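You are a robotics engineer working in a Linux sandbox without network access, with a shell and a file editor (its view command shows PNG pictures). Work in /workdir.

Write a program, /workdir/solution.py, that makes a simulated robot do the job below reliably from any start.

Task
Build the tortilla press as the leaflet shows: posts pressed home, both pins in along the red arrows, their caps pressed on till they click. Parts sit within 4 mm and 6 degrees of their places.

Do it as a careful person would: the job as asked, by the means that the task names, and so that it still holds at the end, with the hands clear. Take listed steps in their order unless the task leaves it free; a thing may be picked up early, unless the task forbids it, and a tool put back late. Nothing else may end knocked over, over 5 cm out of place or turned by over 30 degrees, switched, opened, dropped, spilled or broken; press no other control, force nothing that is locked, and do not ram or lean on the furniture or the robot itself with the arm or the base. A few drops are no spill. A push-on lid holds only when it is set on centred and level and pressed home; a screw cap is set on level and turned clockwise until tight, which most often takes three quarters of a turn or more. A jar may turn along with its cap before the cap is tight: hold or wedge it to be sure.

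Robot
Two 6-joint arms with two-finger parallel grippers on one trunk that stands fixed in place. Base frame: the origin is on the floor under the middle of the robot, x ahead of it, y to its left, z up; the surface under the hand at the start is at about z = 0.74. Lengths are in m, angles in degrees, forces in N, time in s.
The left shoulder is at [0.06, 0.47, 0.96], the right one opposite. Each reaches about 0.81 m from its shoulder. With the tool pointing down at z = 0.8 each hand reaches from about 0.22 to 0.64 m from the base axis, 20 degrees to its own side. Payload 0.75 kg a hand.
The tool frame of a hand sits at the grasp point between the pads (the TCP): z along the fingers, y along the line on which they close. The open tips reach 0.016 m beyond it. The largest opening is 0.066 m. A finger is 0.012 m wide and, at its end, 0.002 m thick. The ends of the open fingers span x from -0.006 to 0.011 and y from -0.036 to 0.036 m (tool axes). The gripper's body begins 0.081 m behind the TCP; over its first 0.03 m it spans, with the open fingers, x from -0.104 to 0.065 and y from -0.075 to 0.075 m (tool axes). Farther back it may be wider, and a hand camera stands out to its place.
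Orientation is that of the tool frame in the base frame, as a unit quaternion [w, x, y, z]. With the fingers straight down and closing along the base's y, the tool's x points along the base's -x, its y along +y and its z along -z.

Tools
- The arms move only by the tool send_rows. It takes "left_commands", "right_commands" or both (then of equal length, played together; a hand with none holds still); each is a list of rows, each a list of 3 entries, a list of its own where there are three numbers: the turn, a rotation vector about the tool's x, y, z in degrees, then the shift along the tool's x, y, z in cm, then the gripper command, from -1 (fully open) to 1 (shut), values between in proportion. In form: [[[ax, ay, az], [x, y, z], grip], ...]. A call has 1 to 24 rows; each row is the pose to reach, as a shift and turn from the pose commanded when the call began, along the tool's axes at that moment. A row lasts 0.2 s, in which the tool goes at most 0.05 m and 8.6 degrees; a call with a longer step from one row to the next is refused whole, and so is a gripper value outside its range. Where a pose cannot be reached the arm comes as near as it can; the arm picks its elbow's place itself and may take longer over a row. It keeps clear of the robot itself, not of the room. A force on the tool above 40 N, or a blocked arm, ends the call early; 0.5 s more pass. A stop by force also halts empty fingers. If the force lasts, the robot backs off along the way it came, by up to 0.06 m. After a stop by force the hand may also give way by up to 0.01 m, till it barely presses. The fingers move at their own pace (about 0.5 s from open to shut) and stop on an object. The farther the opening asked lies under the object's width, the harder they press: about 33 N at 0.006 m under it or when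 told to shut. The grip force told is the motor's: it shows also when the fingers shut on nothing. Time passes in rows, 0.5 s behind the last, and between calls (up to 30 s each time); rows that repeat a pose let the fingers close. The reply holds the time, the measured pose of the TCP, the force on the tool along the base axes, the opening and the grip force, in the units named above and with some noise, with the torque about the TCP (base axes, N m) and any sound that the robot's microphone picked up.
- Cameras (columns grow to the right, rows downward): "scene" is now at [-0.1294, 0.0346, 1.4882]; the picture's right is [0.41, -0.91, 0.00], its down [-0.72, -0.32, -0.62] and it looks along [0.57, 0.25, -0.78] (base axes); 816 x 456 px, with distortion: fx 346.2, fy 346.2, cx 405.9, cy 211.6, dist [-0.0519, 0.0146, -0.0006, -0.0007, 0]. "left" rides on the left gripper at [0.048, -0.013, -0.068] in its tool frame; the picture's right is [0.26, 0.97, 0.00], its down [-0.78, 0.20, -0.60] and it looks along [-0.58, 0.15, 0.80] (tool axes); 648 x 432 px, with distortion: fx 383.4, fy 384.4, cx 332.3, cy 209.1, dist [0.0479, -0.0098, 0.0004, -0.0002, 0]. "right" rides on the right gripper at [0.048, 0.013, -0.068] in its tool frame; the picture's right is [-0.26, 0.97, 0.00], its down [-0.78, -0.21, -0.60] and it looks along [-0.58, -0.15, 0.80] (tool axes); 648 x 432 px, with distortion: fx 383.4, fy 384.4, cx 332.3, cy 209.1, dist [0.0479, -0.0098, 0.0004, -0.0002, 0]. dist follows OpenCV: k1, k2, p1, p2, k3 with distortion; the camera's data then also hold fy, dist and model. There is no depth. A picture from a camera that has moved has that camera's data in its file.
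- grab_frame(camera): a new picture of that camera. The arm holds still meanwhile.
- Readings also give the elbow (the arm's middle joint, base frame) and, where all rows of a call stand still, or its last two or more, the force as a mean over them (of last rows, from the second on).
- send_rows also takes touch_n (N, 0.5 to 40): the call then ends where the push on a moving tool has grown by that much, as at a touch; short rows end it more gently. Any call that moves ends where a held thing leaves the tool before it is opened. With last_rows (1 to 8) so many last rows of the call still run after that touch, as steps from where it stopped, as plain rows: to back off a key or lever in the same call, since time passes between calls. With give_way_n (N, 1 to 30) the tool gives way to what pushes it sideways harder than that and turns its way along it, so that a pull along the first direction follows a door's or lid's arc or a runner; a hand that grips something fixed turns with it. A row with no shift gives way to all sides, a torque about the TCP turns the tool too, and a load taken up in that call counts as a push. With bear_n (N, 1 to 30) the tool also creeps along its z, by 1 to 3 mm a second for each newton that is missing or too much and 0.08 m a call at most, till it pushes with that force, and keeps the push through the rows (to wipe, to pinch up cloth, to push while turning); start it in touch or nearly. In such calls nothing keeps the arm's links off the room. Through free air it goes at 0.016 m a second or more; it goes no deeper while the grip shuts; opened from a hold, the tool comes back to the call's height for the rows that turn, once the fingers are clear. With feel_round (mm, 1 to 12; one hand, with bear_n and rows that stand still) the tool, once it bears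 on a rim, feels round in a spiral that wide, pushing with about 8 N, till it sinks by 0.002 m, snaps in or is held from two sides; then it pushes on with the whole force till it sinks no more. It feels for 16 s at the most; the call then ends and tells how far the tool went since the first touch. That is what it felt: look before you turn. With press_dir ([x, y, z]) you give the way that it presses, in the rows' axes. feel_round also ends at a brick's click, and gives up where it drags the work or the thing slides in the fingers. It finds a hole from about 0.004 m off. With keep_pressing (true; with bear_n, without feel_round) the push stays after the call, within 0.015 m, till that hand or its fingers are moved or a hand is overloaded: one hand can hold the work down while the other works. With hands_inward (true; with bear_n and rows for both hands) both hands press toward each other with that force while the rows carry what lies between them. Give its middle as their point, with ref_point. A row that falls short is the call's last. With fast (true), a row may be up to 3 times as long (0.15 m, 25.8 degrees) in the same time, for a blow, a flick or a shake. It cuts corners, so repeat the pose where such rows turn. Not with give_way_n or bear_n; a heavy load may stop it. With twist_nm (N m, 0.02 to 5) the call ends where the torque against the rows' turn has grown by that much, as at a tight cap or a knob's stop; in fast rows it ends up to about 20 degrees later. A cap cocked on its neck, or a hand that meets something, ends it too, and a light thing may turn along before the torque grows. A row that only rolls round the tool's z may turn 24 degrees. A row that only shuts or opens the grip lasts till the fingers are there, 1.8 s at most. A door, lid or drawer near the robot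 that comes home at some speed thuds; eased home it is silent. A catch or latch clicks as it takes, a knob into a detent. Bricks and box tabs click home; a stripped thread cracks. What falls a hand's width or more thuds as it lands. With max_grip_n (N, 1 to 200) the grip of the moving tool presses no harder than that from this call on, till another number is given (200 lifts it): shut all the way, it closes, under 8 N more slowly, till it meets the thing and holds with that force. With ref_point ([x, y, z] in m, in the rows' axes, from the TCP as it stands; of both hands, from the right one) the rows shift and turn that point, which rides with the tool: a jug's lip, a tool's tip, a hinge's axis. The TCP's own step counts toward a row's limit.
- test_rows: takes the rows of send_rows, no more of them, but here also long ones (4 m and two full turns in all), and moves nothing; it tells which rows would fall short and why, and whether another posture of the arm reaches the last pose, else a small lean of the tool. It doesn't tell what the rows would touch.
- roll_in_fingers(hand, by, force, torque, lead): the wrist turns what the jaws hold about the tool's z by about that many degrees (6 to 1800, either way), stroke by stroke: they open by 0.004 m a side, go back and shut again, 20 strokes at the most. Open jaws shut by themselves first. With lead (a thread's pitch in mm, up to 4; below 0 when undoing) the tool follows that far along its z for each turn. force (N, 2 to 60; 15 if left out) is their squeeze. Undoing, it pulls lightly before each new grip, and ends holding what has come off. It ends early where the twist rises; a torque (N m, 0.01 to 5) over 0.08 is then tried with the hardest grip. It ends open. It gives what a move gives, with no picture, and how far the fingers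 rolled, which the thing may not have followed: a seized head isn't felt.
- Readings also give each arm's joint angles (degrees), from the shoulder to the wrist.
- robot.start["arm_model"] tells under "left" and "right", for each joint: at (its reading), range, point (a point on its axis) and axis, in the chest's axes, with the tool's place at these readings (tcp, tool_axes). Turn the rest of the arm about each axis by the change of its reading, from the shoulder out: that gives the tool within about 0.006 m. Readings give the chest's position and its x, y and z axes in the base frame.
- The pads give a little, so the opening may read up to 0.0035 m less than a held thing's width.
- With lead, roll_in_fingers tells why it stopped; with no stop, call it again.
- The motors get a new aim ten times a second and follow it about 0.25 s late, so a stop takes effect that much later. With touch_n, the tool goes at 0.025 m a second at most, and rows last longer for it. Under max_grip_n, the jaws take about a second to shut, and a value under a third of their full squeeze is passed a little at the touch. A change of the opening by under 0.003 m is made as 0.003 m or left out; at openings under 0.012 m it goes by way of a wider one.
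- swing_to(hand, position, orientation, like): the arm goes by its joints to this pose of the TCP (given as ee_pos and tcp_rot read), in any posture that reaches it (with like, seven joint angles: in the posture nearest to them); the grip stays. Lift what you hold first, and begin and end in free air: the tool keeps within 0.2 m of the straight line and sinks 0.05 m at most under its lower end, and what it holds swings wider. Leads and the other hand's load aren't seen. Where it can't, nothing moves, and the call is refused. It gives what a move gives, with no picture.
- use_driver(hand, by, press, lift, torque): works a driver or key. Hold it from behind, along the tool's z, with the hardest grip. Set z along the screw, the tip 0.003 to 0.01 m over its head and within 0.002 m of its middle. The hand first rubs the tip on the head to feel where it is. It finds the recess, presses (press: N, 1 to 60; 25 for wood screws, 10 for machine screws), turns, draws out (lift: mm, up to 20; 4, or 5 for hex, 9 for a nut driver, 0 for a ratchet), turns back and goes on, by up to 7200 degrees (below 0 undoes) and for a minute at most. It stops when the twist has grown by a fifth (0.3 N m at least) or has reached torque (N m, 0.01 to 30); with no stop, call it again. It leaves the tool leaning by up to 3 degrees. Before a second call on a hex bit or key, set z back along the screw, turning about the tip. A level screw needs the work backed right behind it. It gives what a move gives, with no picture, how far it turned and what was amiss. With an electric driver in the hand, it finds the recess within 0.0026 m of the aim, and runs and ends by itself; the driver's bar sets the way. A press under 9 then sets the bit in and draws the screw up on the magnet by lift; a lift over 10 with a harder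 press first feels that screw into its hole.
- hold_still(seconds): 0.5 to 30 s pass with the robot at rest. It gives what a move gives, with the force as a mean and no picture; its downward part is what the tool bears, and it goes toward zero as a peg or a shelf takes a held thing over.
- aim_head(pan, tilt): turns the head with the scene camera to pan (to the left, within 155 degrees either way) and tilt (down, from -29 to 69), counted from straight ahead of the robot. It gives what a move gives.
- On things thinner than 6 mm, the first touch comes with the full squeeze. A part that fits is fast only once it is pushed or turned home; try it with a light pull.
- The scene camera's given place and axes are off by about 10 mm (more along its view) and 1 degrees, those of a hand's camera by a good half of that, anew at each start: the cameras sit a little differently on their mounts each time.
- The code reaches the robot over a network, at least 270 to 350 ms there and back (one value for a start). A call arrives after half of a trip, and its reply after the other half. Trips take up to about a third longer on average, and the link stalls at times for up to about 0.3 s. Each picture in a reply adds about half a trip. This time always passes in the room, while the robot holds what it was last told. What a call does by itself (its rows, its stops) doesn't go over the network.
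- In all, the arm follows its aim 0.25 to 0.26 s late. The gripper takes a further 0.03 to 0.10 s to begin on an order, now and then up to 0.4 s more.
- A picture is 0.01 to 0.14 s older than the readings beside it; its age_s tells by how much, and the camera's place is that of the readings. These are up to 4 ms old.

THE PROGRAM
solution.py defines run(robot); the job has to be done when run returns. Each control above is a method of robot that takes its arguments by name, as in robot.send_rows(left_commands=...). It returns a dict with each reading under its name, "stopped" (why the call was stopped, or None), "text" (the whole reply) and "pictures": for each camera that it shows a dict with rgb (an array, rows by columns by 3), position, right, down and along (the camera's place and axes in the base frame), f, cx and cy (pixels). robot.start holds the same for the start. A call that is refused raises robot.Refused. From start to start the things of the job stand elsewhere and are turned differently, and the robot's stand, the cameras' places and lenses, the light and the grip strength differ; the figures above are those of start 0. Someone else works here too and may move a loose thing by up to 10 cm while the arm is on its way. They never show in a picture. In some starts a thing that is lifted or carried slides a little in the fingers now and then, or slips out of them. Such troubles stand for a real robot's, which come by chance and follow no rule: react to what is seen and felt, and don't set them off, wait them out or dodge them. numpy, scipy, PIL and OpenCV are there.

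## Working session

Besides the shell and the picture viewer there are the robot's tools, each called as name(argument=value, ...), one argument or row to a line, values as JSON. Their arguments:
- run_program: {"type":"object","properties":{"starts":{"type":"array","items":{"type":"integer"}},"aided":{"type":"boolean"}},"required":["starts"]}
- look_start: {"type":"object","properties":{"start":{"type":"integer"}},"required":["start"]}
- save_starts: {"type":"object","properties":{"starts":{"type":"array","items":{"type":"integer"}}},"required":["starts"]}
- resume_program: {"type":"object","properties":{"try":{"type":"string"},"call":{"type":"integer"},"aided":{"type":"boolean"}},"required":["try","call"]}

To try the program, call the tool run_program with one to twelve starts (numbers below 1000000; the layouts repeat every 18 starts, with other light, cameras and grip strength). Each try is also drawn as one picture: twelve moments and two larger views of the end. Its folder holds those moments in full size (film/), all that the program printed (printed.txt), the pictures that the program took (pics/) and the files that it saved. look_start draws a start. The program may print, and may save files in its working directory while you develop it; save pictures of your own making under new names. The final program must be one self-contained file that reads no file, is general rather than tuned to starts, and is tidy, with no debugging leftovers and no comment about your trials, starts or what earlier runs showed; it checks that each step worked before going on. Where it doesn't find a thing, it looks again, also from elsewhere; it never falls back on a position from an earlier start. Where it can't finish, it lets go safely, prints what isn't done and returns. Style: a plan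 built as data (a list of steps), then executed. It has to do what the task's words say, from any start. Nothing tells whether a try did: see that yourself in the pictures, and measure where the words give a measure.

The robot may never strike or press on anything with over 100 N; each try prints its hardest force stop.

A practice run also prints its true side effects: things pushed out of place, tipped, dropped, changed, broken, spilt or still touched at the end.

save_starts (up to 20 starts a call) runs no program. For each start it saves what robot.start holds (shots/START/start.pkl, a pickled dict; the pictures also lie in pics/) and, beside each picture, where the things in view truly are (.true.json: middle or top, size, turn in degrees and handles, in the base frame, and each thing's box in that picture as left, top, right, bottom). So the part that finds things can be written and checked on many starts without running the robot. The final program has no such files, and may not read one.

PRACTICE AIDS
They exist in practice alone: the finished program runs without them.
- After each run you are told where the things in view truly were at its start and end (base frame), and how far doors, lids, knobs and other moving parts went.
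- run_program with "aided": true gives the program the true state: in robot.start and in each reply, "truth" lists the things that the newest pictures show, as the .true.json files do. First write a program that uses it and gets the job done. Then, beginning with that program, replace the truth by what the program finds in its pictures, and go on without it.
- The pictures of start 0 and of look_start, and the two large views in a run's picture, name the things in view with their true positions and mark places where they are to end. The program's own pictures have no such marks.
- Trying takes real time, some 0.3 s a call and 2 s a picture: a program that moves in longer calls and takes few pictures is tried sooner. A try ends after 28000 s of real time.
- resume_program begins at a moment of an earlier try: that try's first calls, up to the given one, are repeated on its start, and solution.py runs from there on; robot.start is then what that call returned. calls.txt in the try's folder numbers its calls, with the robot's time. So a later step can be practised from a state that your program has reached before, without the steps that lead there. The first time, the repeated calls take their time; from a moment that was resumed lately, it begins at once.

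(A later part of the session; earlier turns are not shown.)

```bash
cd /workdir; cat src/a_geo.py src/b_shapes.py src/c_arms.py
```

```text
from functools import lru_cache
from typing import NamedTuple

import cv2
import numpy as np
from scipy.spatial.transform import Rotation

# ---------------------------------------------------------------- geometry

inv = np.linalg.inv
norm = np.linalg.norm
X, Y, Z = np.eye(3)


def pose(R=None, p=(0, 0, 0)):
    R, p = np.eye(3) if R is None else R, np.asarray(p, float)
    T = np.zeros(np.broadcast_shapes(R.shape[:-2], p.shape[:-1]) + (4, 4))
    T[..., :3, :3], T[..., :3, 3], T[..., 3, 3] = R, p, 1
    return T


def shift(x=0.0, y=0.0, z=0.0):
    return pose(None, np.stack(np.broadcast_arrays(x, y, z), -1))


def about(axis, degrees):
    a = np.radians(degrees)
    T = np.tile(np.eye(4), np.shape(a) + (1, 1))
    i, j = (axis + 1) % 3, (axis + 2) % 3
    T[..., i, i] = T[..., j, j] = np.cos(a)
    T[..., j, i], T[..., i, j] = np.sin(a), -np.sin(a)
    return T


def Rx(degrees):
    return about(0, degrees)


def Ry(degrees):
    return about(1, degrees)


def Rz(degrees):
    return about(2, degrees)


def turn(vector):
    """The turn by a rotation vector in degrees."""
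    return pose(Rotation.from_rotvec(vector, degrees=True).as_matrix())


def move(T, points):
    points = np.asarray(points, float)
    if points.ndim == 1:
        return T[..., :3, :3] @ points + T[..., :3, 3]
    return points @ np.swapaxes(T[..., :3, :3], -1, -2) + T[..., None, :3, 3]


def twist(v):
    """Pose of a step given as a shift in m and a turn in rad."""
    v = np.asarray(v, float)
    return pose(Rotation.from_rotvec(v[..., 3:]).as_matrix(), v[..., :3])


def twist_of(T):
    return np.concatenate([T[..., :3, 3], Rotation.from_matrix(T[..., :3, :3]).as_rotvec()], -1)


def gap(A, B):
    """Distance in m and angle in degrees between two poses."""
    v = twist_of(inv(A) @ B)
    return norm(v[..., :3], axis=-1), np.degrees(norm(v[..., 3:], axis=-1))


def between(A, B, count):
    """Poses on the straight way from A to B, without A."""
    return A @ twist(np.arange(1, count + 1)[:, None] / count * twist_of(inv(A) @ B))


def adjoint(T):
    R = T[:3, :3]
    return np.block([[R, np.cross(T[:3, 3], R.T).T], [np.zeros((3, 3)), R]])


def unit(v):
    return v / np.maximum(norm(v, axis=-1, keepdims=True), 1e-12)


def angle(a, b):
    return np.degrees(np.arccos(np.clip(np.sum(unit(a) * unit(b), -1), -1, 1)))


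def aligned(a, b):
    """The least turn that takes direction a to direction b."""
    return turn(unit(np.cross(a, b)) * angle(a, b))


def wrap(a):
    return (a + 180) % 360 - 180


def spread(mm, degrees):
    """Covariance of a pose from its standard deviations along and about its axes."""
    return np.diag(np.r_[np.ones(3) * mm / 1000, np.radians(np.ones(3) * degrees)] ** 2)


def grid(*axes):
    """Every combination of the given values, as one flat array for each."""
    return [a.ravel() for a in np.meshgrid(*axes, indexing='ij')]
from a_geo import *

# ---------------------------------------------------------------- shapes

ROUND, SHARP, OPENING, MARK = range(4)
OAK, PINE, WALNUT, RED, STEEL, BLACK = range(6)
BORE = 0.0055


class Shape:
    """Convex solids, with points along their edges and round the holes and marks on them."""

    def __init__(self):
        self.solids, self.corners, self.stuffs, self.marks, self.rows = [], [], [], [], []

    def _edge(self, a, b, n1, n2, kind, stuff, pitch):
        count = max(1, int(round(norm(b - a) / pitch)))
        for s in (np.arange(count) + 0.5) / count:
            self.rows.append(np.r_[a + s * (b - a), (b - a) / count, n1, n2, kind, stuff])

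    def loft(self, rings, stuff, pitch=0.002):
        rings = np.array(rings, float)
        m, k = rings.shape[:2]
        middle = rings.mean((0, 1))
        nxt = np.roll(rings, -1, 1)
        side = unit(np.cross(nxt[1:] - rings[:-1], rings[1:] - nxt[:-1]))
        side *= np.sign(np.sum(side * (rings[:-1] - middle), -1, keepdims=True))
        ends = [unit(np.cross(r - r.mean(0), np.roll(r, -1, 0) - r.mean(0)).sum(0)) for r in rings[[0, -1]]]
        ends = [n * np.sign(n @ (r[0] - middle)) for n, r in zip(ends, rings[[0, -1]])]
        normals = np.vstack([side.reshape(-1, 3), ends])
        points = rings.reshape(-1, 3)
        self.solids.append(np.c_[normals, (points @ normals.T).max(0)])
        self.corners.append(points)
        self.stuffs.append(stuff)
        for i in range(m):
            for j in range(k):
                edges = [(nxt[i, j], side[i - 1, j] if i else ends[0], side[i, j] if i < m - 1 else ends[1])]
                if i < m - 1:
                    edges.append((rings[i + 1, j], side[i, j - 1], side[i, j]))
                for b, n1, n2 in edges:
                    self._edge(rings[i, j], b, n1, n2, SHARP if n1 @ n2 < 0.5 else ROUND, stuff, pitch)
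        return self

    def outline(self, points, normal, kind, stuff):
        points, normal = np.array(points, float), np.array(normal, float)
        nxt = np.roll(points, -1, 0)
        sense = np.sign(np.cross(points, nxt).sum(0) @ normal)
        self.marks.append(points)
        for a, b in zip(points, nxt):
            self._edge(a, b, normal, sense * unit(np.cross(b - a, normal)), kind, stuff, 0.0015)
        return self

    def bore(self, half, y, z, stuff):
        for s in (-1, 1):
            self.outline(disc(s * half, BORE) + (0, y, z), (s, 0, 0), OPENING, stuff)
        return self

    def done(self):
        rows = np.array(self.rows)
        keep = np.ones(len(rows), bool)
        for n1, n2 in ((rows[:, 6:9], rows[:, 9:12]), (rows[:, 9:12], rows[:, 6:9])):
            probe = rows[:, :3] + 0.0004 * n1 - 0.0003 * unit(n2 - n1 * np.sum(n1 * n2, 1, keepdims=True))
            for planes in self.solids:
                keep &= (probe @ planes[:, :3].T > planes[:, 3]).any(1)
        self.rows = rows[keep | (rows[:, 12] >= OPENING)]
        self.points = np.vstack(self.corners)
        self.middle = (self.points.min(0) + self.points.max(0)) / 2
        self.radius = norm(self.points - self.middle, axis=1).max()
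        self.skin = thin(np.vstack([self.points, self.rows[:, :3]]), max(0.007, self.radius / 9))
        return self


def thin(points, pitch):
    return points[np.unique(np.floor(points / pitch).astype(int), axis=0, return_index=True)[1]]


def rect(x, y, z, y0=0.0):
    return np.array([(-x, y0 - y, z), (x, y0 - y, z), (x, y0 + y, z), (-x, y0 + y, z)])


def ring(x0, x1, y0, y1, z):
    return np.array([(x0, y0, z), (x1, y0, z), (x1, y1, z), (x0, y1, z)])


def section(x, y, z0, z1):
    return np.array([(-x, y, z0), (x, y, z0), (x, y, z1), (-x, y, z1)])


def disc(x, radius, sides=24):
    a = np.arange(sides) * 2 * np.pi / sides
    return np.c_[np.full(sides, x), radius * np.cos(a), radius * np.sin(a)]


def solids_at(solids, T):
    out = []
    for planes in solids:
        n = planes[:, :3] @ T[:3, :3].T
        out.append(np.c_[n, planes[:, 3] + n @ T[:3, 3]])
    return out


def combined(bodies):
    """One shape made of several, which are given as pairs of a pose and a shape."""
    whole = Shape()
    for T, shape in bodies:
        whole.solids += solids_at(shape.solids, T)
        whole.corners += [move(T, corners) for corners in shape.corners]
        directions = shape.rows[:, 3:12].reshape(-1, 3, 3) @ T[:3, :3].T
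        whole.rows += list(np.c_[move(T, shape.rows[:, :3]), directions.reshape(-1, 9), shape.rows[:, 12:]])
    return whole.done()


def outside(points, solids):
    """How far each point lies outside the solids, at the least; below zero inside."""
    return np.min([(points @ planes[:, :3].T - planes[:, 3]).max(-1) for planes in solids], 0)


# ---------------------------------------------------------------- the kit
# In the base's frame the arrows point along x and the short posts stand at +y. All holes run along x.

TABLE = 0.74
DECK = 0.034
SOCKET_X, SOCKET_Y, TENON = 0.029, 0.112, 0.020
POST_HEIGHT = {'short post': 0.048, 'tall post': 0.070}
POST_HOLE = {'short post': 0.031, 'tall post': 0.053}
RIB_TOP, SHAFT, HEAD, CAP, KNOB = 0.042, 0.094, 0.014, 0.020, 0.011


def base_shape():
    shape = Shape().loft([rect(0.085, 0.138, 0), rect(0.085, 0.138, DECK)], OAK, 0.003)
    half = [(-0.0803, 0.0035), (-0.0603, 0.0035), (-0.0603, 0.010)]
    arrow = np.array([(x, y, DECK) for x, y in half + [(-0.0452, 0)] + [(x, -y) for x, y in half[::-1]]])
    for y, length in ((SOCKET_Y, 0.0145), (-SOCKET_Y, 0.0115)):
        for x in (-SOCKET_X, SOCKET_X):
            shape.outline(rect(0.0105, length, DECK, y) + (x, 0, 0), Z, OPENING, OAK)
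        shape.outline(arrow + (0, y, 0), Z, MARK, RED)
    return shape.done()


def post_shape(kind, body, tenon, stuff):
    shape = Shape().loft([rect(0.01, body, 0), rect(0.01, body, POST_HEIGHT[kind])], stuff)
    shape.loft([rect(0.008, tenon - 0.002, -TENON), rect(0.01, tenon, 0.002 - TENON), rect(0.01, tenon, 0)], stuff)
    return shape.bore(0.01, 0, POST_HOLE[kind], stuff).done()


def plate_shape():
    shape = Shape().loft([rect(w, w, z) for w, z in ((0.0838, 0), (0.085, 0.0012), (0.085, 0.0188), (0.0838, 0.02))], OAK, 0.003)
    shape.loft([section(0.018, y, 0.02, RIB_TOP) for y in (-0.07, 0.127)], OAK)
    return shape.bore(0.018, SOCKET_Y, POST_HOLE['short post'], OAK).done()


def lever_shape():
    shape = Shape().loft([section(w, y, 0, 0.022) for w, y in ((0.018, -0.015), (0.018, 0.17), (0.012, 0.214))], PINE)
    shape.loft([section(w, y, 0, 0.022) for w, y in ((0.012, 0.214), (0.012, 0.2635), (0.007, 0.27))], PINE)
    return shape.bore(0.018, 0, 0.011, PINE).done()


def knob(x0, x1, bevel0, bevel1):
    return [disc(x0, KNOB - bevel0), disc(x0 + bevel0, KNOB), disc(x1 - bevel1, KNOB), disc(x1, KNOB - bevel1)]


def pin_shape():
    shape = Shape().loft(knob(-HEAD, 0, 0.0016, 0.0006), BLACK)
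    return shape.loft([disc(0, 0.0049), disc(SHAFT - 0.002, 0.0049), disc(SHAFT, 0.0029)], STEEL).done()


def cap_shape():
    return Shape().loft(knob(0, CAP, 0.0006, 0.0016), RED).outline(disc(0, BORE), -X, OPENING, RED).done()


def rest_shape():
    shape = Shape().loft([rect(0.088, 0.046, 0), rect(0.088, 0.046, 0.004)], PINE, 0.003)
    edges = len(shape.rows)
    for y in (-0.024, 0.024):
        for x0, x1, half, top in ((-0.054, -0.046, 0.011, 0.016), (0.002, 0.010, 0.011, 0.016), (0.055, 0.083, 0.012, 0.0078)):
            shape.loft([ring(x0, x1, y - half, y + half, z) for z in (0.004, top)], PINE, 0.01)
    del shape.rows[edges:]
    return shape.done()


SHAPES = {
    'base': base_shape(),
    'plate': plate_shape(),
    'lever': lever_shape(),
    'rest': rest_shape(),
    'short post': post_shape('short post', 0.018, 0.014, WALNUT),
    'tall post': post_shape('tall post', 0.016, 0.011, PINE),
    'pin': pin_shape(),
    'cap': cap_shape(),
}
ON_REST = {f'{kind} {i + 1}': (kind, shift(x, y, 0.0163)) for kind, x in (('pin', -0.066), ('cap', 0.058))
           for i, y in enumerate((-0.024, 0.024))}
from b_shapes import *

# ---------------------------------------------------------------- the arms

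SIDES = {'left': -1, 'right': 1}
OTHER = {'left': 'right', 'right': 'left'}
UPPER, SKEW, FORE, REACH = np.hypot(0.3, 0.06), np.degrees(np.arctan2(0.3, 0.06)), 0.3, 0.1998
LOWEST, HIGHEST = np.array([[-170, -98, 21, -168, -99, -168], [170, 64, 168, 168, 120, 168]])
WIDEST = 0.066
FINGER = [(-0.0004, 0.0098, 0.0, 0.001, 0.0158), (-0.018, 0.0195, 0.0047, 0.0233, -0.034),
          (-0.018, 0.0275, 0.0047, 0.036, -0.039), (-0.026, 0.033, 0.006, 0.040, -0.05), (-0.03, 0.033, 0.007, 0.041, -0.081)]
HOUSING = [(-0.035, 0.04, 0.075, -0.081, -0.111), (-0.104, -0.03, 0.035, -0.081, -0.14),
           (0.03, 0.066, 0.035, -0.056, -0.1), (-0.04, 0.04, 0.045, -0.111, -0.2)]


def shoulder(side):
    return np.array([0.06, -SIDES[side] * 0.47, 0.96])


def links(side, q):
    """Frames at the six joints and at the tool."""
    q, s = np.moveaxis(np.asarray(q, float), -1, 0), SIDES[side]
    frames = [pose(None, shoulder(side)) @ Rz(s * q[0])]
    for step in (Ry(q[1] - SKEW), shift(UPPER) @ Ry(q[2] - 90 + SKEW), shift(FORE) @ Rx(s * q[3]), Ry(q[4]),
                 Rx(s * q[5]), shift(REACH) @ Ry(90)):
        frames.append(frames[-1] @ step)
    return frames


def tool_at(side, q):
    return links(side, q)[-1]


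def jacobian(side, q):
    """The tool's twist, in its own axes, for a radian of each joint."""
    frames, s = links(side, q), SIDES[side]
    axes = np.array([F[:3, :3] @ a for F, a in zip(frames, (s * Z, Y, Y, s * X, Y, s * X))])
    return adjoint(inv(frames[-1])) @ np.c_[np.cross([F[:3, 3] for F in frames[:6]], axes), axes].T


def joints_for(side, T, flip):
    """Joint angles for tool poses, with the wrist bent one way (1) or the other (-1); NaN out of reach."""
    s = SIDES[side]
    wrist = T[..., :3, 3] - REACH * T[..., :3, 2] - shoulder(side)
    d = norm(wrist, axis=-1)
    azimuth = np.degrees(np.arctan2(wrist[..., 1], wrist[..., 0]))
    rise = np.degrees(np.arcsin(wrist[..., 2] / d))
    with np.errstate(invalid='ignore'):
        a, b = [np.degrees(np.arccos((u * u + d * d - v * v) / (2 * u * d))) for u, v in ((UPPER, FORE), (FORE, UPPER))]
    M = Ry(rise - b) @ Rz(-azimuth) @ T @ Ry(-90)
    return np.stack([s * azimuth, SKEW - rise - a, 90 - SKEW + a + b,
                     s * np.degrees(np.arctan2(flip * M[..., 1, 0], -flip * M[..., 2, 0])),
                     flip * np.degrees(np.arccos(np.clip(M[..., 0, 0], -1, 1))),
                     s * np.degrees(np.arctan2(flip * M[..., 0, 1], flip * M[..., 0, 2]))], -1)


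def joints_near(side, T, q):
    both = np.stack([joints_for(side, T, flip) for flip in (1, -1)])
    both = q + wrap(both - q)
    return np.where((abs(both[0] - q).sum(-1) <= abs(both[1] - q).sum(-1))[..., None], both[0], both[1])


def finger_rings(opening, s):
    return [ring(x0, x1, s * (opening / 2 + y0), s * (opening / 2 + y1), z) for x0, x1, y0, y1, z in FINGER]


def finger_shape(opening):
    """The outline of the fingertips, as the hand's own camera sees it."""
    shape = Shape()
    for s in (-1, 1):
        shape.loft(finger_rings(opening, s)[:2], BLACK, 0.001)
    shape.done().rows[:, 12] = ROUND
    shape.rows = shape.rows[shape.rows[:, 2] > -0.02]
    return shape


def housed(shape):
    for x0, x1, y, z0, z1 in HOUSING:
        shape.loft([ring(x0, x1, -y, y, z) for z in (z0, z1)], BLACK, 0.02)
    return shape.done()


@lru_cache(None)
def hand_shape(millimetres):
    shape = Shape()
    for s in (-1, 1):
        rings = finger_rings(millimetres / 1000, s)
        shape.loft(rings[:2], BLACK, 0.005).loft(rings[1:4], BLACK, 0.02).loft(rings[3:], BLACK, 0.02)
    points = np.vstack([housed(shape).points, shape.rows[:, :3]])
    tips = points[:, 2] > -0.03
    shape.skin = np.vstack([thin(points[tips], 0.005), thin(points[~tips], 0.02)])
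    return shape


def hand(opening):
    return hand_shape(int(round(opening * 1000)))


def bar(x0, x1, y, z0, z1):
    return Shape().loft([ring(x0, x1, -y, y, z) for z in (z0, z1)], BLACK, 0.03).done()


LIMBS = {1: bar(0.08, UPPER + 0.03, 0.045, -0.04, 0.06), 2: bar(-0.03, FORE + 0.025, 0.042, -0.035, 0.035)}
BULK = housed(Shape())
TRUNK = bar(-0.3, 0.188, 0.62, 0.6, 0.826)


def arm_bodies(side, q, opening):
    """The hand and the limbs of an arm, as pairs of a pose and a shape."""
    frames = links(side, q)
    return [(frames[-1], hand(opening))] + [(frames[i], shape) for i, shape in LIMBS.items()]


AMPLE = 0.05


def clearance(bodies, obstacles, floor=True):
    """The least room, up to AMPLE, between moving bodies (many poses each) and fixed ones."""
    least = np.full(len(bodies[0][0]), AMPLE)
    for T, shape in bodies:
        if floor:
            least = np.minimum(least, (shape.skin @ T[:, 2, :3].T + T[:, 2, 3]).min(0) - TABLE)
        for place, other in obstacles:
            rel = inv(place) @ T
            near = np.flatnonzero((outside(move(rel, shape.middle), other.solids) < shape.radius + AMPLE) & (least > -0.004))
            if len(near):
                rel = rel[near].astype(np.float32)
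                least[near] = np.minimum(least[near], np.minimum(
                    outside(move(rel, shape.skin), other.solids).min(1), outside(move(inv(rel), other.skin), shape.solids).min(1)))
    return least
```

```bash
cd /workdir; cat src/i_plan.py
```

```text
from h_look import *

# ---------------------------------------------------------------- choosing grasps and postures

TIP = 0.0158
ROUND_PARTS = ('pin', 'cap')
WEIGHT = {'plate': 5.0, 'lever': 1.0, 'pin': 0.65}


class Place(NamedTuple):
    """Where a part belongs on the base: it goes in along a way, for a stroke, led by a point of its own."""
    kind: str
    goal: np.ndarray
    way: np.ndarray
    stroke: float
    lead: tuple


class Grasps(NamedTuple):
    """Tool poses in a part's frame, with the width between the pads and a cost for each."""
    poses: np.ndarray
    widths: np.ndarray
    costs: np.ndarray

    def only(self, index):
        return Grasps(*(field[np.atleast_1d(index)] for field in self))


def pinches(point, closing, angles, depth, width, cost=0.0):
    """Grasps about a point, closing along an axis of the part, with the fingertips that far past the point."""
    angles, rolls = grid(angles, [0, 180])
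    across = {'x': Rz(-90), 'y': Rz(0), 'z': Rx(90)}[closing]
    poses = pose(None, point) @ across @ Ry(angles) @ Rz(rolls) @ shift(-PAD[0], 0, depth - TIP)
    return Grasps(poses, np.full(len(poses), width), np.full(len(poses), cost))


def joined(*sets):
    return Grasps(*map(np.concatenate, zip(*sets)))


def prods(face, azimuths):
    """Tool poses with the shut fingertips just off a face, whose z points into the part."""
    azimuths, tilts = grid(azimuths, [-30, -15, 0, 15, 30, 45])
    poses = face @ Rz(azimuths) @ shift(z=-0.001 - 0.005 * np.sin(np.radians(abs(tilts)))) @ Ry(tilts) @ shift(-PAD[0], 0, -TIP)
    return Grasps(poses, np.zeros(len(poses)), ((tilts - 10) / 30) ** 2)


def post_grasps(kind, width):
    top, around = POST_HEIGHT[kind], np.arange(0, 360, 15)
    return joined(pinches((0, 0, top - 0.018), 'y', around, 0.006, width),
                  pinches((0, 0, top - 0.028), 'y', around, 0.006, width, 0.2),
                  pinches((0, 0, 0.008), 'y', np.r_[0:121:15, 240:360:15], 0.006, width, 0.2),
                  pinches((0, 0, top - 0.029), 'x', around, 0.007, 0.02, 0.3))


GRASPS = {
    'short post': post_grasps('short post', 0.036),
    'tall post': post_grasps('tall post', 0.032),
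    'plate': pinches((0, 0.006, 0.0305), 'x', np.arange(130, 231, 10), 0.007, 0.036),
    'lever': joined(*[pinches((0, y, 0.011), closing, np.r_[-45:46:15, 135:226:15] + turned, 0.007, width, cost)
                      for y, cost in ((0.117, 0), (0.085, 0.6), (0.149, 0.6))
                      for closing, width, turned in (('x', 0.036, 0), ('z', 0.022, 90))]),
    'pin': joined(pinches((-0.008, 0, 0), 'y', np.arange(90, 181, 15), 0.005, 2 * KNOB),
                  pinches((0.044, 0, 0), 'y', np.arange(135, 226, 15), 0.005, 0.0098)),
    'cap': joined(pinches((0.011, 0, 0), 'y', [165, 180, 195], 0.004, 2 * KNOB),
                  pinches((0.011, 0, 0.002), 'y', [135, 150, 210, 225, 240, 255], 0.0045, 2 * KNOB),
                  pinches((0.013, 0, 0), 'y', [270], 0.005, 2 * KNOB)),
}
PRODS = {'pin': prods(shift(-HEAD) @ Ry(90), [0]), 'cap': prods(shift(CAP) @ Ry(-90), [0]),
         **{kind: prods(shift(z=top) @ Ry(180), np.arange(0, 360, 30)) for kind, top in POST_HEIGHT.items()}}
SPINS = Rx(np.arange(0, 360, 15))
SAME = {'pin': SPINS, 'cap': SPINS, 'plate': Rx([0]), 'lever': np.array([Rx(0), shift(z=0.022) @ Ry(180)]),
        'short post': Rz([0, 180]), 'tall post': Rz([0, 180])}
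OPEN_BY, LET_GO_BY = 0.016, 0.010


def likest(kind, T, model):
    """Of the frames that describe a symmetric part at T, the one nearest to a model."""
    if kind in ROUND_PARTS:
        M = inv(T) @ model
        return T @ Rx(np.degrees(np.arctan2(M[2, 1] - M[1, 2], M[1, 1] + M[2, 2])))
    return min(T @ SAME.get(kind, Rx([0])), key=lambda frame: gap(frame, model)[1])


def nearest_goal(place, T):
    return likest(place.kind, place.goal, T)


def slant(grasps, place):
    """What it costs to push a pin or a cap with the fingers askew to it. A pin goes in by its head, and best in view."""
    if place.kind not in ROUND_PARTS:
        return 0.0
    cost = 1.2 * (1 - grasps.poses[:, :3, 2] @ place.way)
    if place.kind == 'cap':
        return cost
    return np.where(move(grasps.poses, PAD)[:, 0] > 0.005, np.inf, cost + 0.5 * (grasps.poses[:, 0, 0] > 0.3))


def pressing(place, T):
    """What it costs to press a post home with the tool at T: that means aiming lower, and the robot won't aim into its trunk."""
    if 'post' not in place.kind:
        return 0.0
    lower = shift(z=-np.array([0.02, 0.035, 0.055]))[:, None] @ T.reshape(-1, 4, 4)
    room = clearance([(lower.reshape(-1, 4, 4), hand(0.036))], [(np.eye(4), TRUNK)], False)
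    return 2.0 * (room < 0.003).reshape(3, *T.shape[:-2]).sum(0)


def strain(q):
    """How awkward postures are: near a joint's end, stretched out, or with the wrist straight."""
    margin = np.minimum(q - LOWEST, HIGHEST - q)
    cost = 2 * np.sum(np.clip(1 - margin / 16, 0, None) ** 2, -1)
    cost += (np.clip(60 - q[..., 2], 0, None) / 25) ** 2 + (np.clip(28 - abs(q[..., 4]), 0, None) / 14) ** 2
    return np.where((margin > 0.5).all(-1), cost, np.inf)


def pick_stops(T):
    """The tool's way to a grasp at T: hovering, close by, there, shut and lifted."""
    return np.stack([shift(z=0.03) @ T @ shift(z=-0.035), T @ shift(z=-0.022), T, T, shift(z=0.04) @ T])


def place_stops(T, way, stroke):
    """The tool's way to set a part in with the tool at T: hovering, entering, home and drawn back."""
    entering = pose(None, -(stroke + 0.003) * way) @ T
    return np.stack([pose(None, 0.025 * Z - 0.015 * way) @ entering, entering, T, T @ shift(z=-0.03)])


class Choice(NamedTuple):
    """For each of some grasps: the cost, the first posture, and which of the part's equivalent frames it is meant for."""
    costs: np.ndarray
    postures: np.ndarray
    frames: np.ndarray


class Planner(Looker):
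    """Works out how a part gets from where it is into a hand that can set it in its place."""

    def rough(self, side, stops):
        """Cost of paths of tool poses by the arm's postures alone, and those postures, for both bends of the wrist."""
        q = np.stack([joints_for(side, stops, flip) for flip in (1, -1)], 1)
        cost = strain(q - self.world.offsets[side]).max(0) + 0.25 * norm((q[0] - PARKED) * SWEEP, axis=-1)
        return np.where(np.isfinite(cost) & (abs(np.diff(q, axis=0)).max((0, -1), initial=0) < 45), cost, np.inf), q

    def rate(self, side, stops, openings, obstacles, extra=0.0, most=400):
        """Cost of paths of tool poses, all things considered, and the posture at the start of each."""
        costs, q = self.rough(side, stops)
        openings = np.broadcast_to(np.round(openings, 3), stops.shape[:2])
        low = (hand(0.03).skin @ stops[..., 2, :3, None] + stops[..., 2, 3, None, None]).min((0, 2, 3)) < TABLE - 0.003
        costs = np.where(low, np.inf, costs + extra)
        flips, paths = np.unravel_index(np.argsort(costs, None)[:min(most, np.isfinite(costs).sum())], costs.shape)
        crowding = np.zeros(len(paths))
        for k in reversed(range(len(stops))):
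            for opening in np.unique(openings[k, paths]):
                some = np.flatnonzero((openings[k, paths] == opening) & np.isfinite(crowding))
                if len(some):
                    bodies = arm_bodies(side, q[k, flips[some], paths[some]], opening)
                    above = clearance(bodies, [])
                    room = np.minimum(clearance(bodies, obstacles, False) - 0.008 * (k == 0 and len(stops) > 1),
                                      clearance([(bodies[0][0], BULK)], obstacles) - 0.009)
                    crowded = np.where((room < 0.001) | (above < 0.001), np.inf, 1.5 * np.clip(1 - room / 0.012, 0, None) ** 2)
                    crowding[some] = np.maximum(crowding[some], crowded)
        total = np.full(costs.shape, np.inf)
        total[flips, paths] = costs[flips, paths] + crowding
        return total.min(0), q[0, total.argmin(0), range(total.shape[1])]

    def choose(self, side, frames, grasps, stops, openings, obstacles, extra=0.0):
        """Rates each grasp on each of a part's equivalent frames and keeps the best frame for each."""
        count = len(grasps.poses)
        paths = stops((frames[:, None] @ grasps.poses).reshape(-1, 4, 4))
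        costs, q = self.rate(side, paths, np.tile(grasps.widths + np.array(openings)[:, None], len(frames)), obstacles,
                             np.broadcast_to(grasps.costs + extra, (len(frames), count)).ravel())
        best = costs.reshape(-1, count).argmin(0)
        return Choice(costs[best * count + range(count)], q[best * count + range(count)], best)

    def around(self, name):
        """The obstacles to plan with: the arms make way, and the part itself is meant to be touched."""
        return self.bodies([name, *SIDES])

    def picks(self, side, name, grasps, T=None):
        T, kind = self.world.at(name) if T is None else T, KIT[name]
        frames = T @ (SPINS if kind in ROUND_PARTS else Rx([0]))
        if kind in ROUND_PARTS:
            frames = frames @ Rx(-np.degrees(np.arctan2(T[2, 1], T[2, 2])))
        tilt = angle((T @ grasps.poses)[:, :3, 2], -Z) * (kind in ('plate', 'lever'))
        choice = self.choose(side, frames, grasps, pick_stops, [OPEN_BY] * 3 + [0, 0], self.around(name), (tilt / 50) ** 2)
        return choice._replace(frames=frames[choice.frames])

    def placings(self, side, name, grasps, place):
        base = self.world.at('base')
        way, frames = base[:3, :3] @ place.way, base @ place.goal @ SAME[place.kind]
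        if place.kind in ROUND_PARTS:
            frames = pose(None, -0.004 * way) @ frames
        choice = self.choose(side, frames, grasps, lambda T: place_stops(T, way, place.stroke), [0, 0, LET_GO_BY, LET_GO_BY],
                             self.around(name), slant(grasps, place) + pressing(place, frames[:, None] @ grasps.poses))
        return choice._replace(frames=SAME[place.kind][choice.frames])

    def holding(self, side):
        """The grasp that a hand has now, in each of the part's equivalent frames."""
        name = self.world.held(side)
        poses = inv(self.world.local[name] @ (Rx([0]) if KIT[name] in ROUND_PARTS else SAME[KIT[name]]))
        return Grasps(poses, np.full(len(poses), self.arms[side].opening), np.zeros(len(poses)))

    def inside_edge(self, points):
        """How far points lie inside the table's edge."""
        return np.minimum(points[..., :2] - self.table[0], self.table[1] - points[..., :2]).min(-1)

    def free_spots(self, name, keep_off=()):
        """Poses in which a part could be set down on the table, well clear of all else."""
        kind = KIT[name]
        shape = SHAPES[kind]
        x, y, yaw = grid(np.arange(0.27, 0.62, 0.04), np.arange(-0.48, 0.49, 0.04), np.arange(0, 360, 30))
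        spots = shift(x, y, TABLE) @ Rz(yaw) @ RESTS[kind][1 if kind == 'cap' else 0]
        spots = spots[self.inside_edge(move(spots, shape.points)).min(1) > 0.025]
        spots = spots[self.rng.permutation(len(spots))[:900]]
        return spots[clearance([(spots, shape)], self.around(name) + list(keep_off), False) > 0.028]

    def by_table(self, name, starts, ends, keep_off=()):
        """The cheapest way of setting a part down for another grasp: cost, giver, its grasp, the spot and the posture."""
        spots, grasps, kind = self.free_spots(name, keep_off), GRASPS[KIT[name]], KIT[name]
        if not len(spots):
            return (np.inf,)
        rest = RESTS[kind][1 if kind == 'cap' else 0]

        def cheapest(side, grasps, costs):
            """For each spot, roughly the least cost over the grasps that keep off the table."""
            above = clearance([(shift(z=TABLE) @ rest @ grasps.poses, hand(0.04))], []) > 0.001
            index = np.flatnonzero(above & np.isfinite(costs))
            index = index[np.argsort(costs[index])[:24]]
            T = (spots[:, None] @ grasps.poses[index]).reshape(1, -1, 4, 4)
            return (self.rough(side, T)[0].min(0).reshape(len(spots), -1) + costs[index]).min(1, initial=np.inf)

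        giving = np.array([cheapest(side, *start) for side, start in starts.items()])
        total = giving.min(0) + np.min([cheapest(side, grasps, costs) for side, costs in ends.items()], 0)
        best = (np.inf,)
        for tried, i in enumerate(np.argsort(total + 0.3 * self.rng.random(len(spots)))[:40]):
            if total[i] < best[0] - 0.3 and (tried < 8 or best[0] > 6):
                giver = list(starts)[giving[:, i].argmin()]
                held, costs = starts[giver]
                down = self.setting_down(giver, name, held, spots[i], costs)
                up = min((self.picks(side, name, grasps, spots[i]).costs + after).min() for side, after in ends.items())
                k = down.costs.argmin()
                if down.costs[k] + up < best[0]:
                    best = (down.costs[k] + up, giver, k, spots[i], down.postures[k])
        return best

    def setting_down(self, side, name, grasps, spot, extra=0.0):
        return self.choose(side, spot[None], grasps, lambda T: place_stops(T, -Z, 0.005), [0, 0, LET_GO_BY, LET_GO_BY],
                           self.around(name), extra)

    def by_air(self, name, giver, held, costs, after):
        """The cheapest way of passing a part to the other hand: cost, the giver's grasp and posture, the taker's."""
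        kind, taker, rng, count = KIT[name], OTHER[giver], self.rng, 250
        grasps, obstacles = GRASPS[kind], self.around(name)
        wanted = np.flatnonzero(np.isfinite(after))
        wanted = wanted[np.argsort(after[wanted])[:24]]
        spin, wanted = grid(np.arange(0, 360, 30) if kind in ROUND_PARTS else [0], wanted)
        taking = Rx(spin) @ grasps.poses[wanted]
        where = shift(rng.uniform(0.33, 0.45, count), rng.uniform(-0.12, 0.12, count), rng.uniform(0.87, 0.94, count))
        tools = where @ Rz(SIDES[giver] * rng.uniform(20, 130, count)) @ Ry(rng.uniform(80, 180, count)) @ Rz(rng.uniform(0, 360, count))
        giving, giver_q = self.rate(giver, np.stack([tools, tools @ shift(z=-0.05)]), 0.05, obstacles, most=2 * count)
        usable, best, rated = np.flatnonzero(np.isfinite(giving)), (np.inf,), 0
        for g in np.argsort(costs)[:40]:
            if not costs[g] < best[0] or not len(wanted) or not len(usable) or rated > 7:
                break
            own, room = hand(held.widths[g] + LET_GO_BY), np.zeros(len(taking))
            for width in np.unique(grasps.widths[wanted]):
                some = grasps.widths[wanted] == width
                room[some] = np.min([clearance([(taking[some] @ shift(z=-back), hand(width + OPEN_BY))],
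                                               [(held.poses[g] @ shift(z=-away), own)], False)
                                     for back, away in ((0, 0), (0.012, 0), (0.03, 0), (0, 0.015))], 0)
            fits = np.flatnonzero(room > 0.0025)
            parts = tools[usable] @ inv(held.poses[g])
            T = (parts[:, None] @ taking[fits]).reshape(-1, 4, 4)
            extra = (giving[usable, None] + after[wanted[fits]] + 2 * np.clip(1 - room[fits] / 0.02, 0, None) ** 2).ravel()
            if not len(T):
                continue
            rated += 1
            total, q = self.rate(taker, np.stack([T @ shift(z=-0.06), T]), 0.05, obstacles, extra + costs[g], 40)
            for i in np.argsort(total)[:min(12, np.isfinite(total).sum())]:
                a, t = usable[i // len(fits)], fits[i % len(fits)]
                arms = clearance(arm_bodies(taker, q[i][None], 0.05), arm_bodies(giver, giver_q[a], 0.05), False)[0]
                carried = clearance([(parts[[i // len(fits)]], SHAPES[kind])], obstacles)[0]
                if arms > 0.02 and carried > 0.025:
                    if total[i] < best[0]:
                        best = (total[i], g, giver_q[a], Rx(spin[t]), grasps.only(wanted[t]), q[i])
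                    break
        return best
```

```bash
cd /workdir; cat src/j_handle.py
```

```text
from i_plan import *

# ---------------------------------------------------------------- handling parts

SET_DOWN_COST, PASS_COST = 3.0, 3.5
AJAR = 0.03
BASE_SPOT, BASE_LEEWAY = np.array([0.385, -0.005]), np.array([0.02, 0.03])
WALL_GRASPS = pinches((0, 0, DECK - 0.005), 'x', np.arange(160, 201, 10), 0.007, 0.033)


def nearer_side(point):
    return min(SIDES, key=lambda side: norm(point - shoulder(side)))


def dragged(T, grip, shifts, steps=6):
    """Poses of the base while a point on it is drawn by each of the shifts, and the rest trails along."""
    path = [np.tile(T, (len(shifts), 1, 1))]
    for _ in range(steps):
        point = move(path[-1], grip)
        spin = np.cross(point - path[-1][:, :3, 3], shifts / steps)[:, 2] / (grip[:2] @ grip[:2] + 0.0095)
        path.append(pose(None, point + shifts / steps) @ Rz(np.degrees(spin)) @ pose(None, -point) @ path[-1])


class Handler(Planner):
    """Picks parts up, sets them down, passes them from hand to hand and slides them on the table."""

    def __init__(self, robot):
        super().__init__(robot)
        self.fitted = {}

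    def confirm(self, side, name):
        """Makes sure with the hand's camera that a part is about where it is thought to be."""
        world, kind, picture = self.world, KIT[name], self.snap(side)
        before, parent = world.at(name), world.parent[name]
        parent_seen = parent in FLAT and self.spot(picture, parent)
        seen = self.spot(picture, name)
        if parent is None and (seen is False or seen and kind not in ROUND_PARTS and picture.fits[name].share < 0.7):
            if self.find(picture, name, True):
                seen = True
                world.reframe(name, inv(world.at(name)) @ likest(kind, world.at(name), before))
        if seen is False and not (name in world.slack and parent_seen):
            self.lose_sight(name)
            raise Trouble(f'the {kind} is not where it was')
        distance, degrees = gap(before, world.at(name))
        if distance > 0.015 or degrees > 12:
            raise Trouble(f'the {kind} lies otherwise than expected')

    def lose_sight(self, name):
        """A loose part that isn't where it was thought to be has to be searched for anew."""
        if name not in ('base', *self.fitted.values()) and self.world.parent[name] not in SIDES:
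            self.world.forget(name)

    def close_on(self, side, name, grasp, posture):
        """Goes by way of a posture to a grasp on a thing and shuts the fingers on it."""
        world, G, width = self.world, grasp.poses[0], grasp.widths[0]
        self.set_grip(side, width + OPEN_BY)
        self.go(side, posture)
        self.confirm(side, name)
        self.line(side, world.at(name) @ G @ shift(z=-0.022))
        self.confirm(side, name)
        T = world.at(name) @ G
        self.line(side, T, 0.04, free=False)
        self.settle(side, T, PAD, within=0.0012, tries=2, free=False)
        self.set_grip(side, 0)
        most = 0.0002 if KIT[name] in ROUND_PARTS and width else 0.005 if name == 'base' else 0.002
        if not -0.004 < self.arms[side].opening - width < most:
            self.back_off(side, width + OPEN_BY)
            self.lose_sight(name)
            raise Trouble(f'the fingers did not close squarely on the {KIT[name]}')

    def hold(self, side, name, grasp):
        """From now on the part rides with the hand, squared up between the pads."""
        T, G, arm = self.world.at(name, side), grasp.poses[0], self.arms[side]
        point = move(T @ G, PAD)
        T = pose(None, point * (1, 0, 1)) @ aligned(T[:3, :3] @ G[:3, 1], Y) @ pose(None, -point) @ T
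        self.world.put(name, T, in_fingers(T, 1.5, 2.5) + spread(0.3, 0.3), side, KIT[name])
        arm.width, arm.weight = arm.opening, WEIGHT.get(KIT[name], 0.0)

    def back_off(self, side, opening):
        self.set_grip(side, opening)
        self.line(side, self.world.at(side) @ shift(z=-0.03), 0.04, free=False)
        self.line(side, shift(z=0.02) @ self.world.at(side), free=False)

    def let_go(self, side, onto=None):
        """Opens the hand on what it holds and draws back."""
        world, arm, name = self.world, self.arms[side], self.world.held(side)
        self.relax(side)
        world.attach(name, onto)
        world.loosen(name, level(world.at(name), 1, 0.7, 0.7, 0.7, world.shape(name).middle))
        arm.weight = 0.0
        self.back_off(side, arm.opening + LET_GO_BY)

    def pick(self, side, name, grasp, frame, posture):
        self.park(OTHER[side])
        self.world.reframe(name, inv(self.world.at(name)) @ frame)
        self.close_on(side, name, grasp, posture)
        self.hold(side, name, grasp)
        self.line(side, shift(z=0.045) @ self.world.at(side), free=False)
        self.look(side, name)

    def set_down(self, side, name, spot, posture):
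        world = self.world
        self.park(OTHER[side])
        self.go(side, posture)
        self.look(side, name)
        T = spot @ inv(world.local[name])
        self.line(side, shift(z=0.006) @ T)
        self.line(side, shift(z=-0.001) @ T, 0.02, free=False, force=(self.arms[side].weight + 1.5) * Z)
        spot = pose(None, (world.at(name) - spot)[:3, 3] * (1, 1, 0)) @ spot
        self.let_go(side)
        world.put(name, spot, level(spot, 2, 3, 0.3, 0.3), None, KIT[name])
        self.confirm(side, name)

    def pass_over(self, giver, name, giver_posture, frame, grasp, posture):
        world, taker = self.world, OTHER[giver]
        self.park(taker)
        self.go(giver, giver_posture)
        self.line(giver, tool_at(giver, giver_posture))
        self.look(giver, name)
        world.reframe(name, frame)
        self.close_on(taker, name, grasp, posture)
        self.hold(taker, name, grasp)
        self.arms[giver].weight = 0.0
        self.set_grip(giver, self.arms[giver].opening + LET_GO_BY)
        self.line(giver, world.at(giver) @ shift(z=-0.05), 0.04)
        self.look(taker, name)

    def transfers(self, name, starts, ends):
        """The cheapest way to change a grasp: cost, the hand and the grasp to begin with, and what to do once it is held."""
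        kind, options = KIT[name], [(np.inf, None, None, None)]
        if kind != 'pin':
            cost, *how = self.by_table(name, starts, ends)
            if how:
                side, g, spot, posture = how
                options.append((cost + SET_DOWN_COST, side, g, lambda side=side: self.set_down(side, name, spot, posture)))
        for side, (held, costs) in starts.items():
            if kind != 'plate' and OTHER[side] in ends:
                cost, *way = self.by_air(name, side, held, costs, ends[OTHER[side]])
                if way:
                    options.append((cost + PASS_COST, side, way[0], lambda side=side, way=way: self.pass_over(side, name, *way[1:])))
        return min(options, key=lambda option: option[0])

    def change_grasp(self, side, name, held, g, how):
        self.world.reframe(name, inv(held.poses[g] @ self.world.local[name]))
        how()

    def pick_for(self, names, ends):
        """Picks up one of the named parts, so that it gets most easily to one of the wanted grasps."""
        grasps = GRASPS[KIT[names[0]]]
        free = [side for side in SIDES if not self.world.held(side)]
        picks = {(name, side): self.picks(side, name, grasps) for name in names for side in free}
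        options = [((choice.costs + ends[side]).min(), name, side, (choice.costs + ends[side]).argmin())
                   for (name, side), choice in picks.items() if side in ends]
        ease = {name: min(picks[name, side].costs.min() for side in free) for name in names}
        name = min(names, key=ease.get)
        if min(options, default=[np.inf])[0] > 5.5:
            if ease[name] > 4.5 and self.draw_in(name):
                return
            cost, side, g, _ = self.transfers(name, {side: (grasps, picks[name, side].costs) for side in free}, ends)
            options.append((cost, name, side, g))
            options += [(picks[name, side].costs.min() + 30, name, side, picks[name, side].costs.argmin()) for side in free]
        cost, name, side, g = min(options, key=lambda option: option[0])
        if np.isfinite(cost):
            self.pick(side, name, grasps.only(g), picks[name, side].frames[g], picks[name, side].postures[g])
        elif not self.make_room(name):
            raise Trouble(f'there is no way to pick up the {KIT[name]}')

    def bring(self, names, place, sides):
        """Gets one of the named parts into one of the hands, held so that it can be set in its place."""
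        world, grasps = self.world, GRASPS[place.kind]
        ends = {side: self.placings(side, names[0], grasps, place).costs for side in sides}
        if not any(np.isfinite(costs).any() for costs in ends.values()):
            raise Trouble(f'the place for the {place.kind} is out of reach')
        for rounds in range(9):
            name = next((name for name in names if world.parent[name] in SIDES), None)
            if not name:
                self.pick_for(names, ends)
                continue
            side, held = world.parent[name], self.holding(world.parent[name])
            choice = self.placings(side, name, held.only(0), place)
            direct = choice.costs[0] if side in sides else np.inf
            if direct > 6 + rounds:
                starts = {side: (held, held.costs)}
                cost, _, g, how = self.transfers(name, starts, ends)
                if not np.isfinite(min(cost, direct)):
                    cost, _, g, how = self.transfers(name, starts, {s: 3 * self.rng.random(len(grasps.costs)) for s in SIDES})
                if cost < direct - rounds:
                    self.change_grasp(side, name, held, g, how)
                    continue
            if np.isfinite(direct):
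                return side, name, choice.postures[0]
        raise Trouble(f'there is no way to get a good hold of the {place.kind}')

    def fingertip_places(self, side, name):
        """Tool poses with the shut pads on top of a lying part, the easiest first, and their costs."""
        T, shape = self.world.at(name), self.world.shape(name)
        size = np.ptp(shape.points, axis=0)
        along, near, azimuth, tilt = grid([0, -0.3, 0.3], [0, 0.009], np.arange(0, 360, 15), [-20, 0, 20, 35, 44, 50])
        points = move(T, shape.middle + along[:, None] * size * (size == size.max()))
        points += near[:, None] * unit(shoulder(side) - points) * (KIT[name] not in ROUND_PARTS)
        points[:, 2] = move(T, shape.points)[:, 2].max() + 0.005 * np.sin(np.radians(abs(tilt)))
        # Only the pads have grip: the hand leans so that they touch, and not the bare side of the fingers.
        touches = pose(None, points) @ Rz(azimuth) @ Ry(180 - tilt) @ Rz(180) @ shift(-PAD[0], 0, -TIP)
        extra = 3 * abs(along) + 200 * near + self.rng.random(len(tilt))
        costs = self.rate(side, np.stack([shift(z=0.04) @ touches, touches]), [[AJAR], [0]], self.around(name), extra, len(tilt))[0]
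        best = np.argsort(costs)[:min(30, np.isfinite(costs).sum())]
        return touches[best], extra[best]

    def useful_shifts(self, side, name):
        """Shifts by which a part can slide on the table, and how hard it would then be to pick up."""
        T, shape = self.world.at(name), self.world.shape(name)
        middle, obstacles = move(T, shape.middle), self.around(name)
        heading, length = grid(np.arange(0, 360, 15), [0.04, 0.08, 0.13])
        shifts = move(Rz(heading), X) * length[:, None]
        room = np.array([clearance([(pose(None, share * shifts) @ T, shape)], obstacles, False) for share in np.linspace(0, 1, 9)])
        inside = self.inside_edge(middle + shifts)
        fine = (room[1:] > np.minimum(room[0] - 0.002, 0.006)).all(0) & (inside > min(self.inside_edge(middle) - 0.001, 0.025))
        costs = 25 * np.clip(norm((middle + shifts - shoulder(side))[:, :2], axis=1) - 0.5, 0, None) + 8 * length
        costs += 80 * np.clip(0.03 - room[-1], 0, None) + 40 * np.clip(0.04 - inside, 0, None)
        picks = [min(self.picks(side, name, GRASPS[KIT[name]], pose(None, 0.85 * v) @ T).costs.min(), 6) for v in shifts[fine]]
        return shifts[fine], costs[fine] + picks

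    def draw_in(self, name):
        """Slides a part that lies too far off or too close to others, with a fingertip on its top."""
        world, shape, T = self.world, self.world.shape(name), self.world.at(name)
        options = []
        for side in [side for side in SIDES if not world.held(side) and world.parent[name] is None]:
            touches, awkward = self.fingertip_places(side, name)
            shifts, costs = self.useful_shifts(side, name) if len(touches) else ((), ())
            if len(shifts):
                t, s = grid(range(len(touches)), range(len(shifts)))
                stops = np.stack([shift(z=0.04) @ touches[t]] + [pose(None, share * shifts[s]) @ touches[t] for share in (0, 0.5, 1)])
                costs, postures = self.rate(side, stops, [[AJAR], [0], [0], [0]], self.around(name), awkward[t] + costs[s])
                i = costs.argmin()
                options.append((costs[i], side, touches[t[i]], shifts[s[i]], postures[i]))
        cost, *how = min(options, key=lambda option: option[0], default=[np.inf])
        if not np.isfinite(cost):
            return False
        side, touch, way, posture = how
        self.park(OTHER[side])
        self.set_grip(side, AJAR)
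        self.go(side, posture)
        self.confirm(side, name)
        self.set_grip(side, 0)
        touch = pose(None, move(world.at(name), shape.middle) - move(T, shape.middle)) @ touch
        self.line(side, shift(z=0.005) @ touch)
        self.settle(side, shift(z=0.005) @ touch, within=0.0015, tries=2)
        self.line(side, touch, free=False, force=8 * Z)
        self.line(side, pose(None, way) @ touch, 0.04, free=False, force=8 * Z - 4 * unit(way))
        self.line(side, shift(z=0.05) @ world.at(side), free=False)
        self.set_grip(side, AJAR)
        T = pose(None, 0.85 * way) @ world.at(name)
        world.put(name, T, level(T, 12, 10, 0.3, 0.3, shape.middle), None, KIT[name])
        picture = self.snap(side)
        if not (self.spot(picture, name) and picture.fits[name].share > 0.75 or self.find(picture, name, True)):
            self.lose_sight(name)
            raise Trouble(f'the {KIT[name]} did not come along')
        return True

    # -- bringing the base to where both hands reach all round it

    def base_cost(self, T):
        spot = np.array([max(BASE_SPOT[0], self.table[0, 0] + 0.118), BASE_SPOT[1]])
        return np.sum(((T[..., :2, 3] - spot) / BASE_LEEWAY) ** 2, -1) + (T[..., 0, 0] / 0.18) ** 2

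    def loose_parts(self):
        return [name for name in self.world.kind if name not in FLAT and self.world.parent[name] in (None, *SIDES)]

    def base_grips(self):
        """Ways to hold the base: by the wall between two empty sockets, or by a post that stands in it."""
        world, grips = self.world, []
        for y in (-SOCKET_Y, SOCKET_Y):
            posts = [name for name in world.riders('base') if 'post' in name and world.local[name][1, 3] * y > 0]
            grips += [(name, world.local[name], GRASPS[KIT[name]]) for name in posts] or [('base', shift(y=y), WALL_GRASPS)]
        return [(name, T[:3, 3], grasps._replace(poses=T @ grasps.poses)) for name, T, grasps in grips]

    def best_slide(self, rating, ignore=()):
        """The slide of the base that is rated best: its cost, its path, the hand, the grasp and the first posture."""
        world, shape = self.world, SHAPES['base']
        T, obstacles = world.at('base'), self.bodies(['base', *world.riders('base'), *ignore, *SIDES])
        posts = [(world.at(name), world.shape(name)) for name in self.loose_parts() if 'post' in name and name not in ignore]
        shifts = np.c_[tuple(grid(np.arange(-0.18, 0.1, 0.015), np.arange(-0.12, 0.121, 0.015), [0]))]
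        options, now = [], rating(T[None])[0]
        for name, point, grasps in self.base_grips():
            paths = dragged(T, point, shifts)
            costs = rating(paths[-1]) + 10 * norm(shifts, axis=1)
            some = np.flatnonzero((costs < now - 1.5) & (paths[-1, :, 0, 3] > min(T[0, 3], self.table[0, 0] + 0.11)))
            for bodies, wanted in [(obstacles, 0.012)] + [([post], 0.032) for post in posts]:
                if len(some):
                    room = np.array([clearance([(path[some], shape)], bodies, False) for path in paths])
                    some = some[(room[1:] > np.minimum(room[0] - 0.001, wanted)).all(0)]
            options += [(costs[i], paths[:, i], name, grasps) for i in some[np.argsort(costs[some])][:40:4]]
        for cost, path, name, grasps in sorted(options, key=lambda option: option[0]):
            def stops(at):
                end = path[-1] @ inv(T) @ at
                return np.concatenate([pick_stops(at)[:3], [end, end @ shift(z=-0.03)]])

            around = self.bodies([name, *ignore, *SIDES])
            choices = {side: self.choose(side, T[None], grasps, stops, [OPEN_BY] * 5, around) for side in SIDES if not world.held(side)}
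            side = min(choices, key=lambda side: choices[side].costs.min())
            g = choices[side].costs.argmin()
            if choices[side].costs[g] < 6:
                return cost, path, side, grasps.only(g), choices[side].postures[g]
        return (now,)

    def set_aside(self, name, keep_off):
        grasps = GRASPS[KIT[name]]
        anyhow = {side: grasps.costs for side in SIDES}
        if self.world.parent[name] not in SIDES:
            self.pick_for([name], anyhow)
        side = self.world.parent[name]
        if side in SIDES:
            held = self.holding(side)
            _, *how = self.by_table(name, {side: (held, held.costs)}, anyhow, keep_off)
            if not how:
                raise Trouble(f'there is no room to set the {KIT[name]} aside')
            self.change_grasp(side, name, held, how[1], lambda: self.set_down(side, name, *how[2:]))

    def slide_base(self, path, side, grasp, posture):
        world = self.world
        self.park(OTHER[side])
        self.close_on(side, 'base', grasp, posture)
        G = world.at(side, 'base')
        drag = -7 * unit((path[-1] @ G - path[0] @ G)[:3, 3])
        self.line(side, path[-1] @ G, 0.04, free=False, force=drag, via=path[1:-1] @ G)
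        self.relax(side)
        T = world.at(side) @ inv(G)
        T = shift(T[0, 3], T[1, 3], TABLE) @ Rz(np.degrees(np.arctan2(T[1, 0], T[0, 0])))
        world.put('base', T, level(T, 3, 3, 0.3, 0.1, G[:3, 3]), None, 'base')
        self.back_off(side, grasp.widths[0] + LET_GO_BY)
        self.look(side, 'base')
        self.take_stock()

    def centre_base(self, bearable=2.5):
        world = self.world
        for _ in range(6):
            if self.base_cost(world.at('base')) < bearable:
                return
            self.find_missing()
            cost, *slide = self.best_slide(self.base_cost)
            loose = self.loose_parts()
            held = [name for name in loose if world.parent[name] in SIDES]
            free_cost, *free_slide = self.best_slide(self.base_cost, loose)
            if free_slide and (held or free_cost < cost - 2.5):
                swept = [(T, SHAPES['base']) for T in free_slide[0]]
                self.set_aside(min(held or loose, key=lambda name: clearance([(world.at(name)[None], world.shape(name))], swept, False)), swept)
            elif slide:
                self.slide_base(*slide)
            else:
                return

    def make_room(self, name):
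        """Slides the base away from a part that can't be got at beside it. Gives whether it did."""
        part = [(self.world.at(name), self.world.shape(name))]
        _, *slide = self.best_slide(lambda T: -200 * clearance([(T, SHAPES['base'])], part, False))
        if slide:
            self.slide_base(*slide)
        return bool(slide)
```

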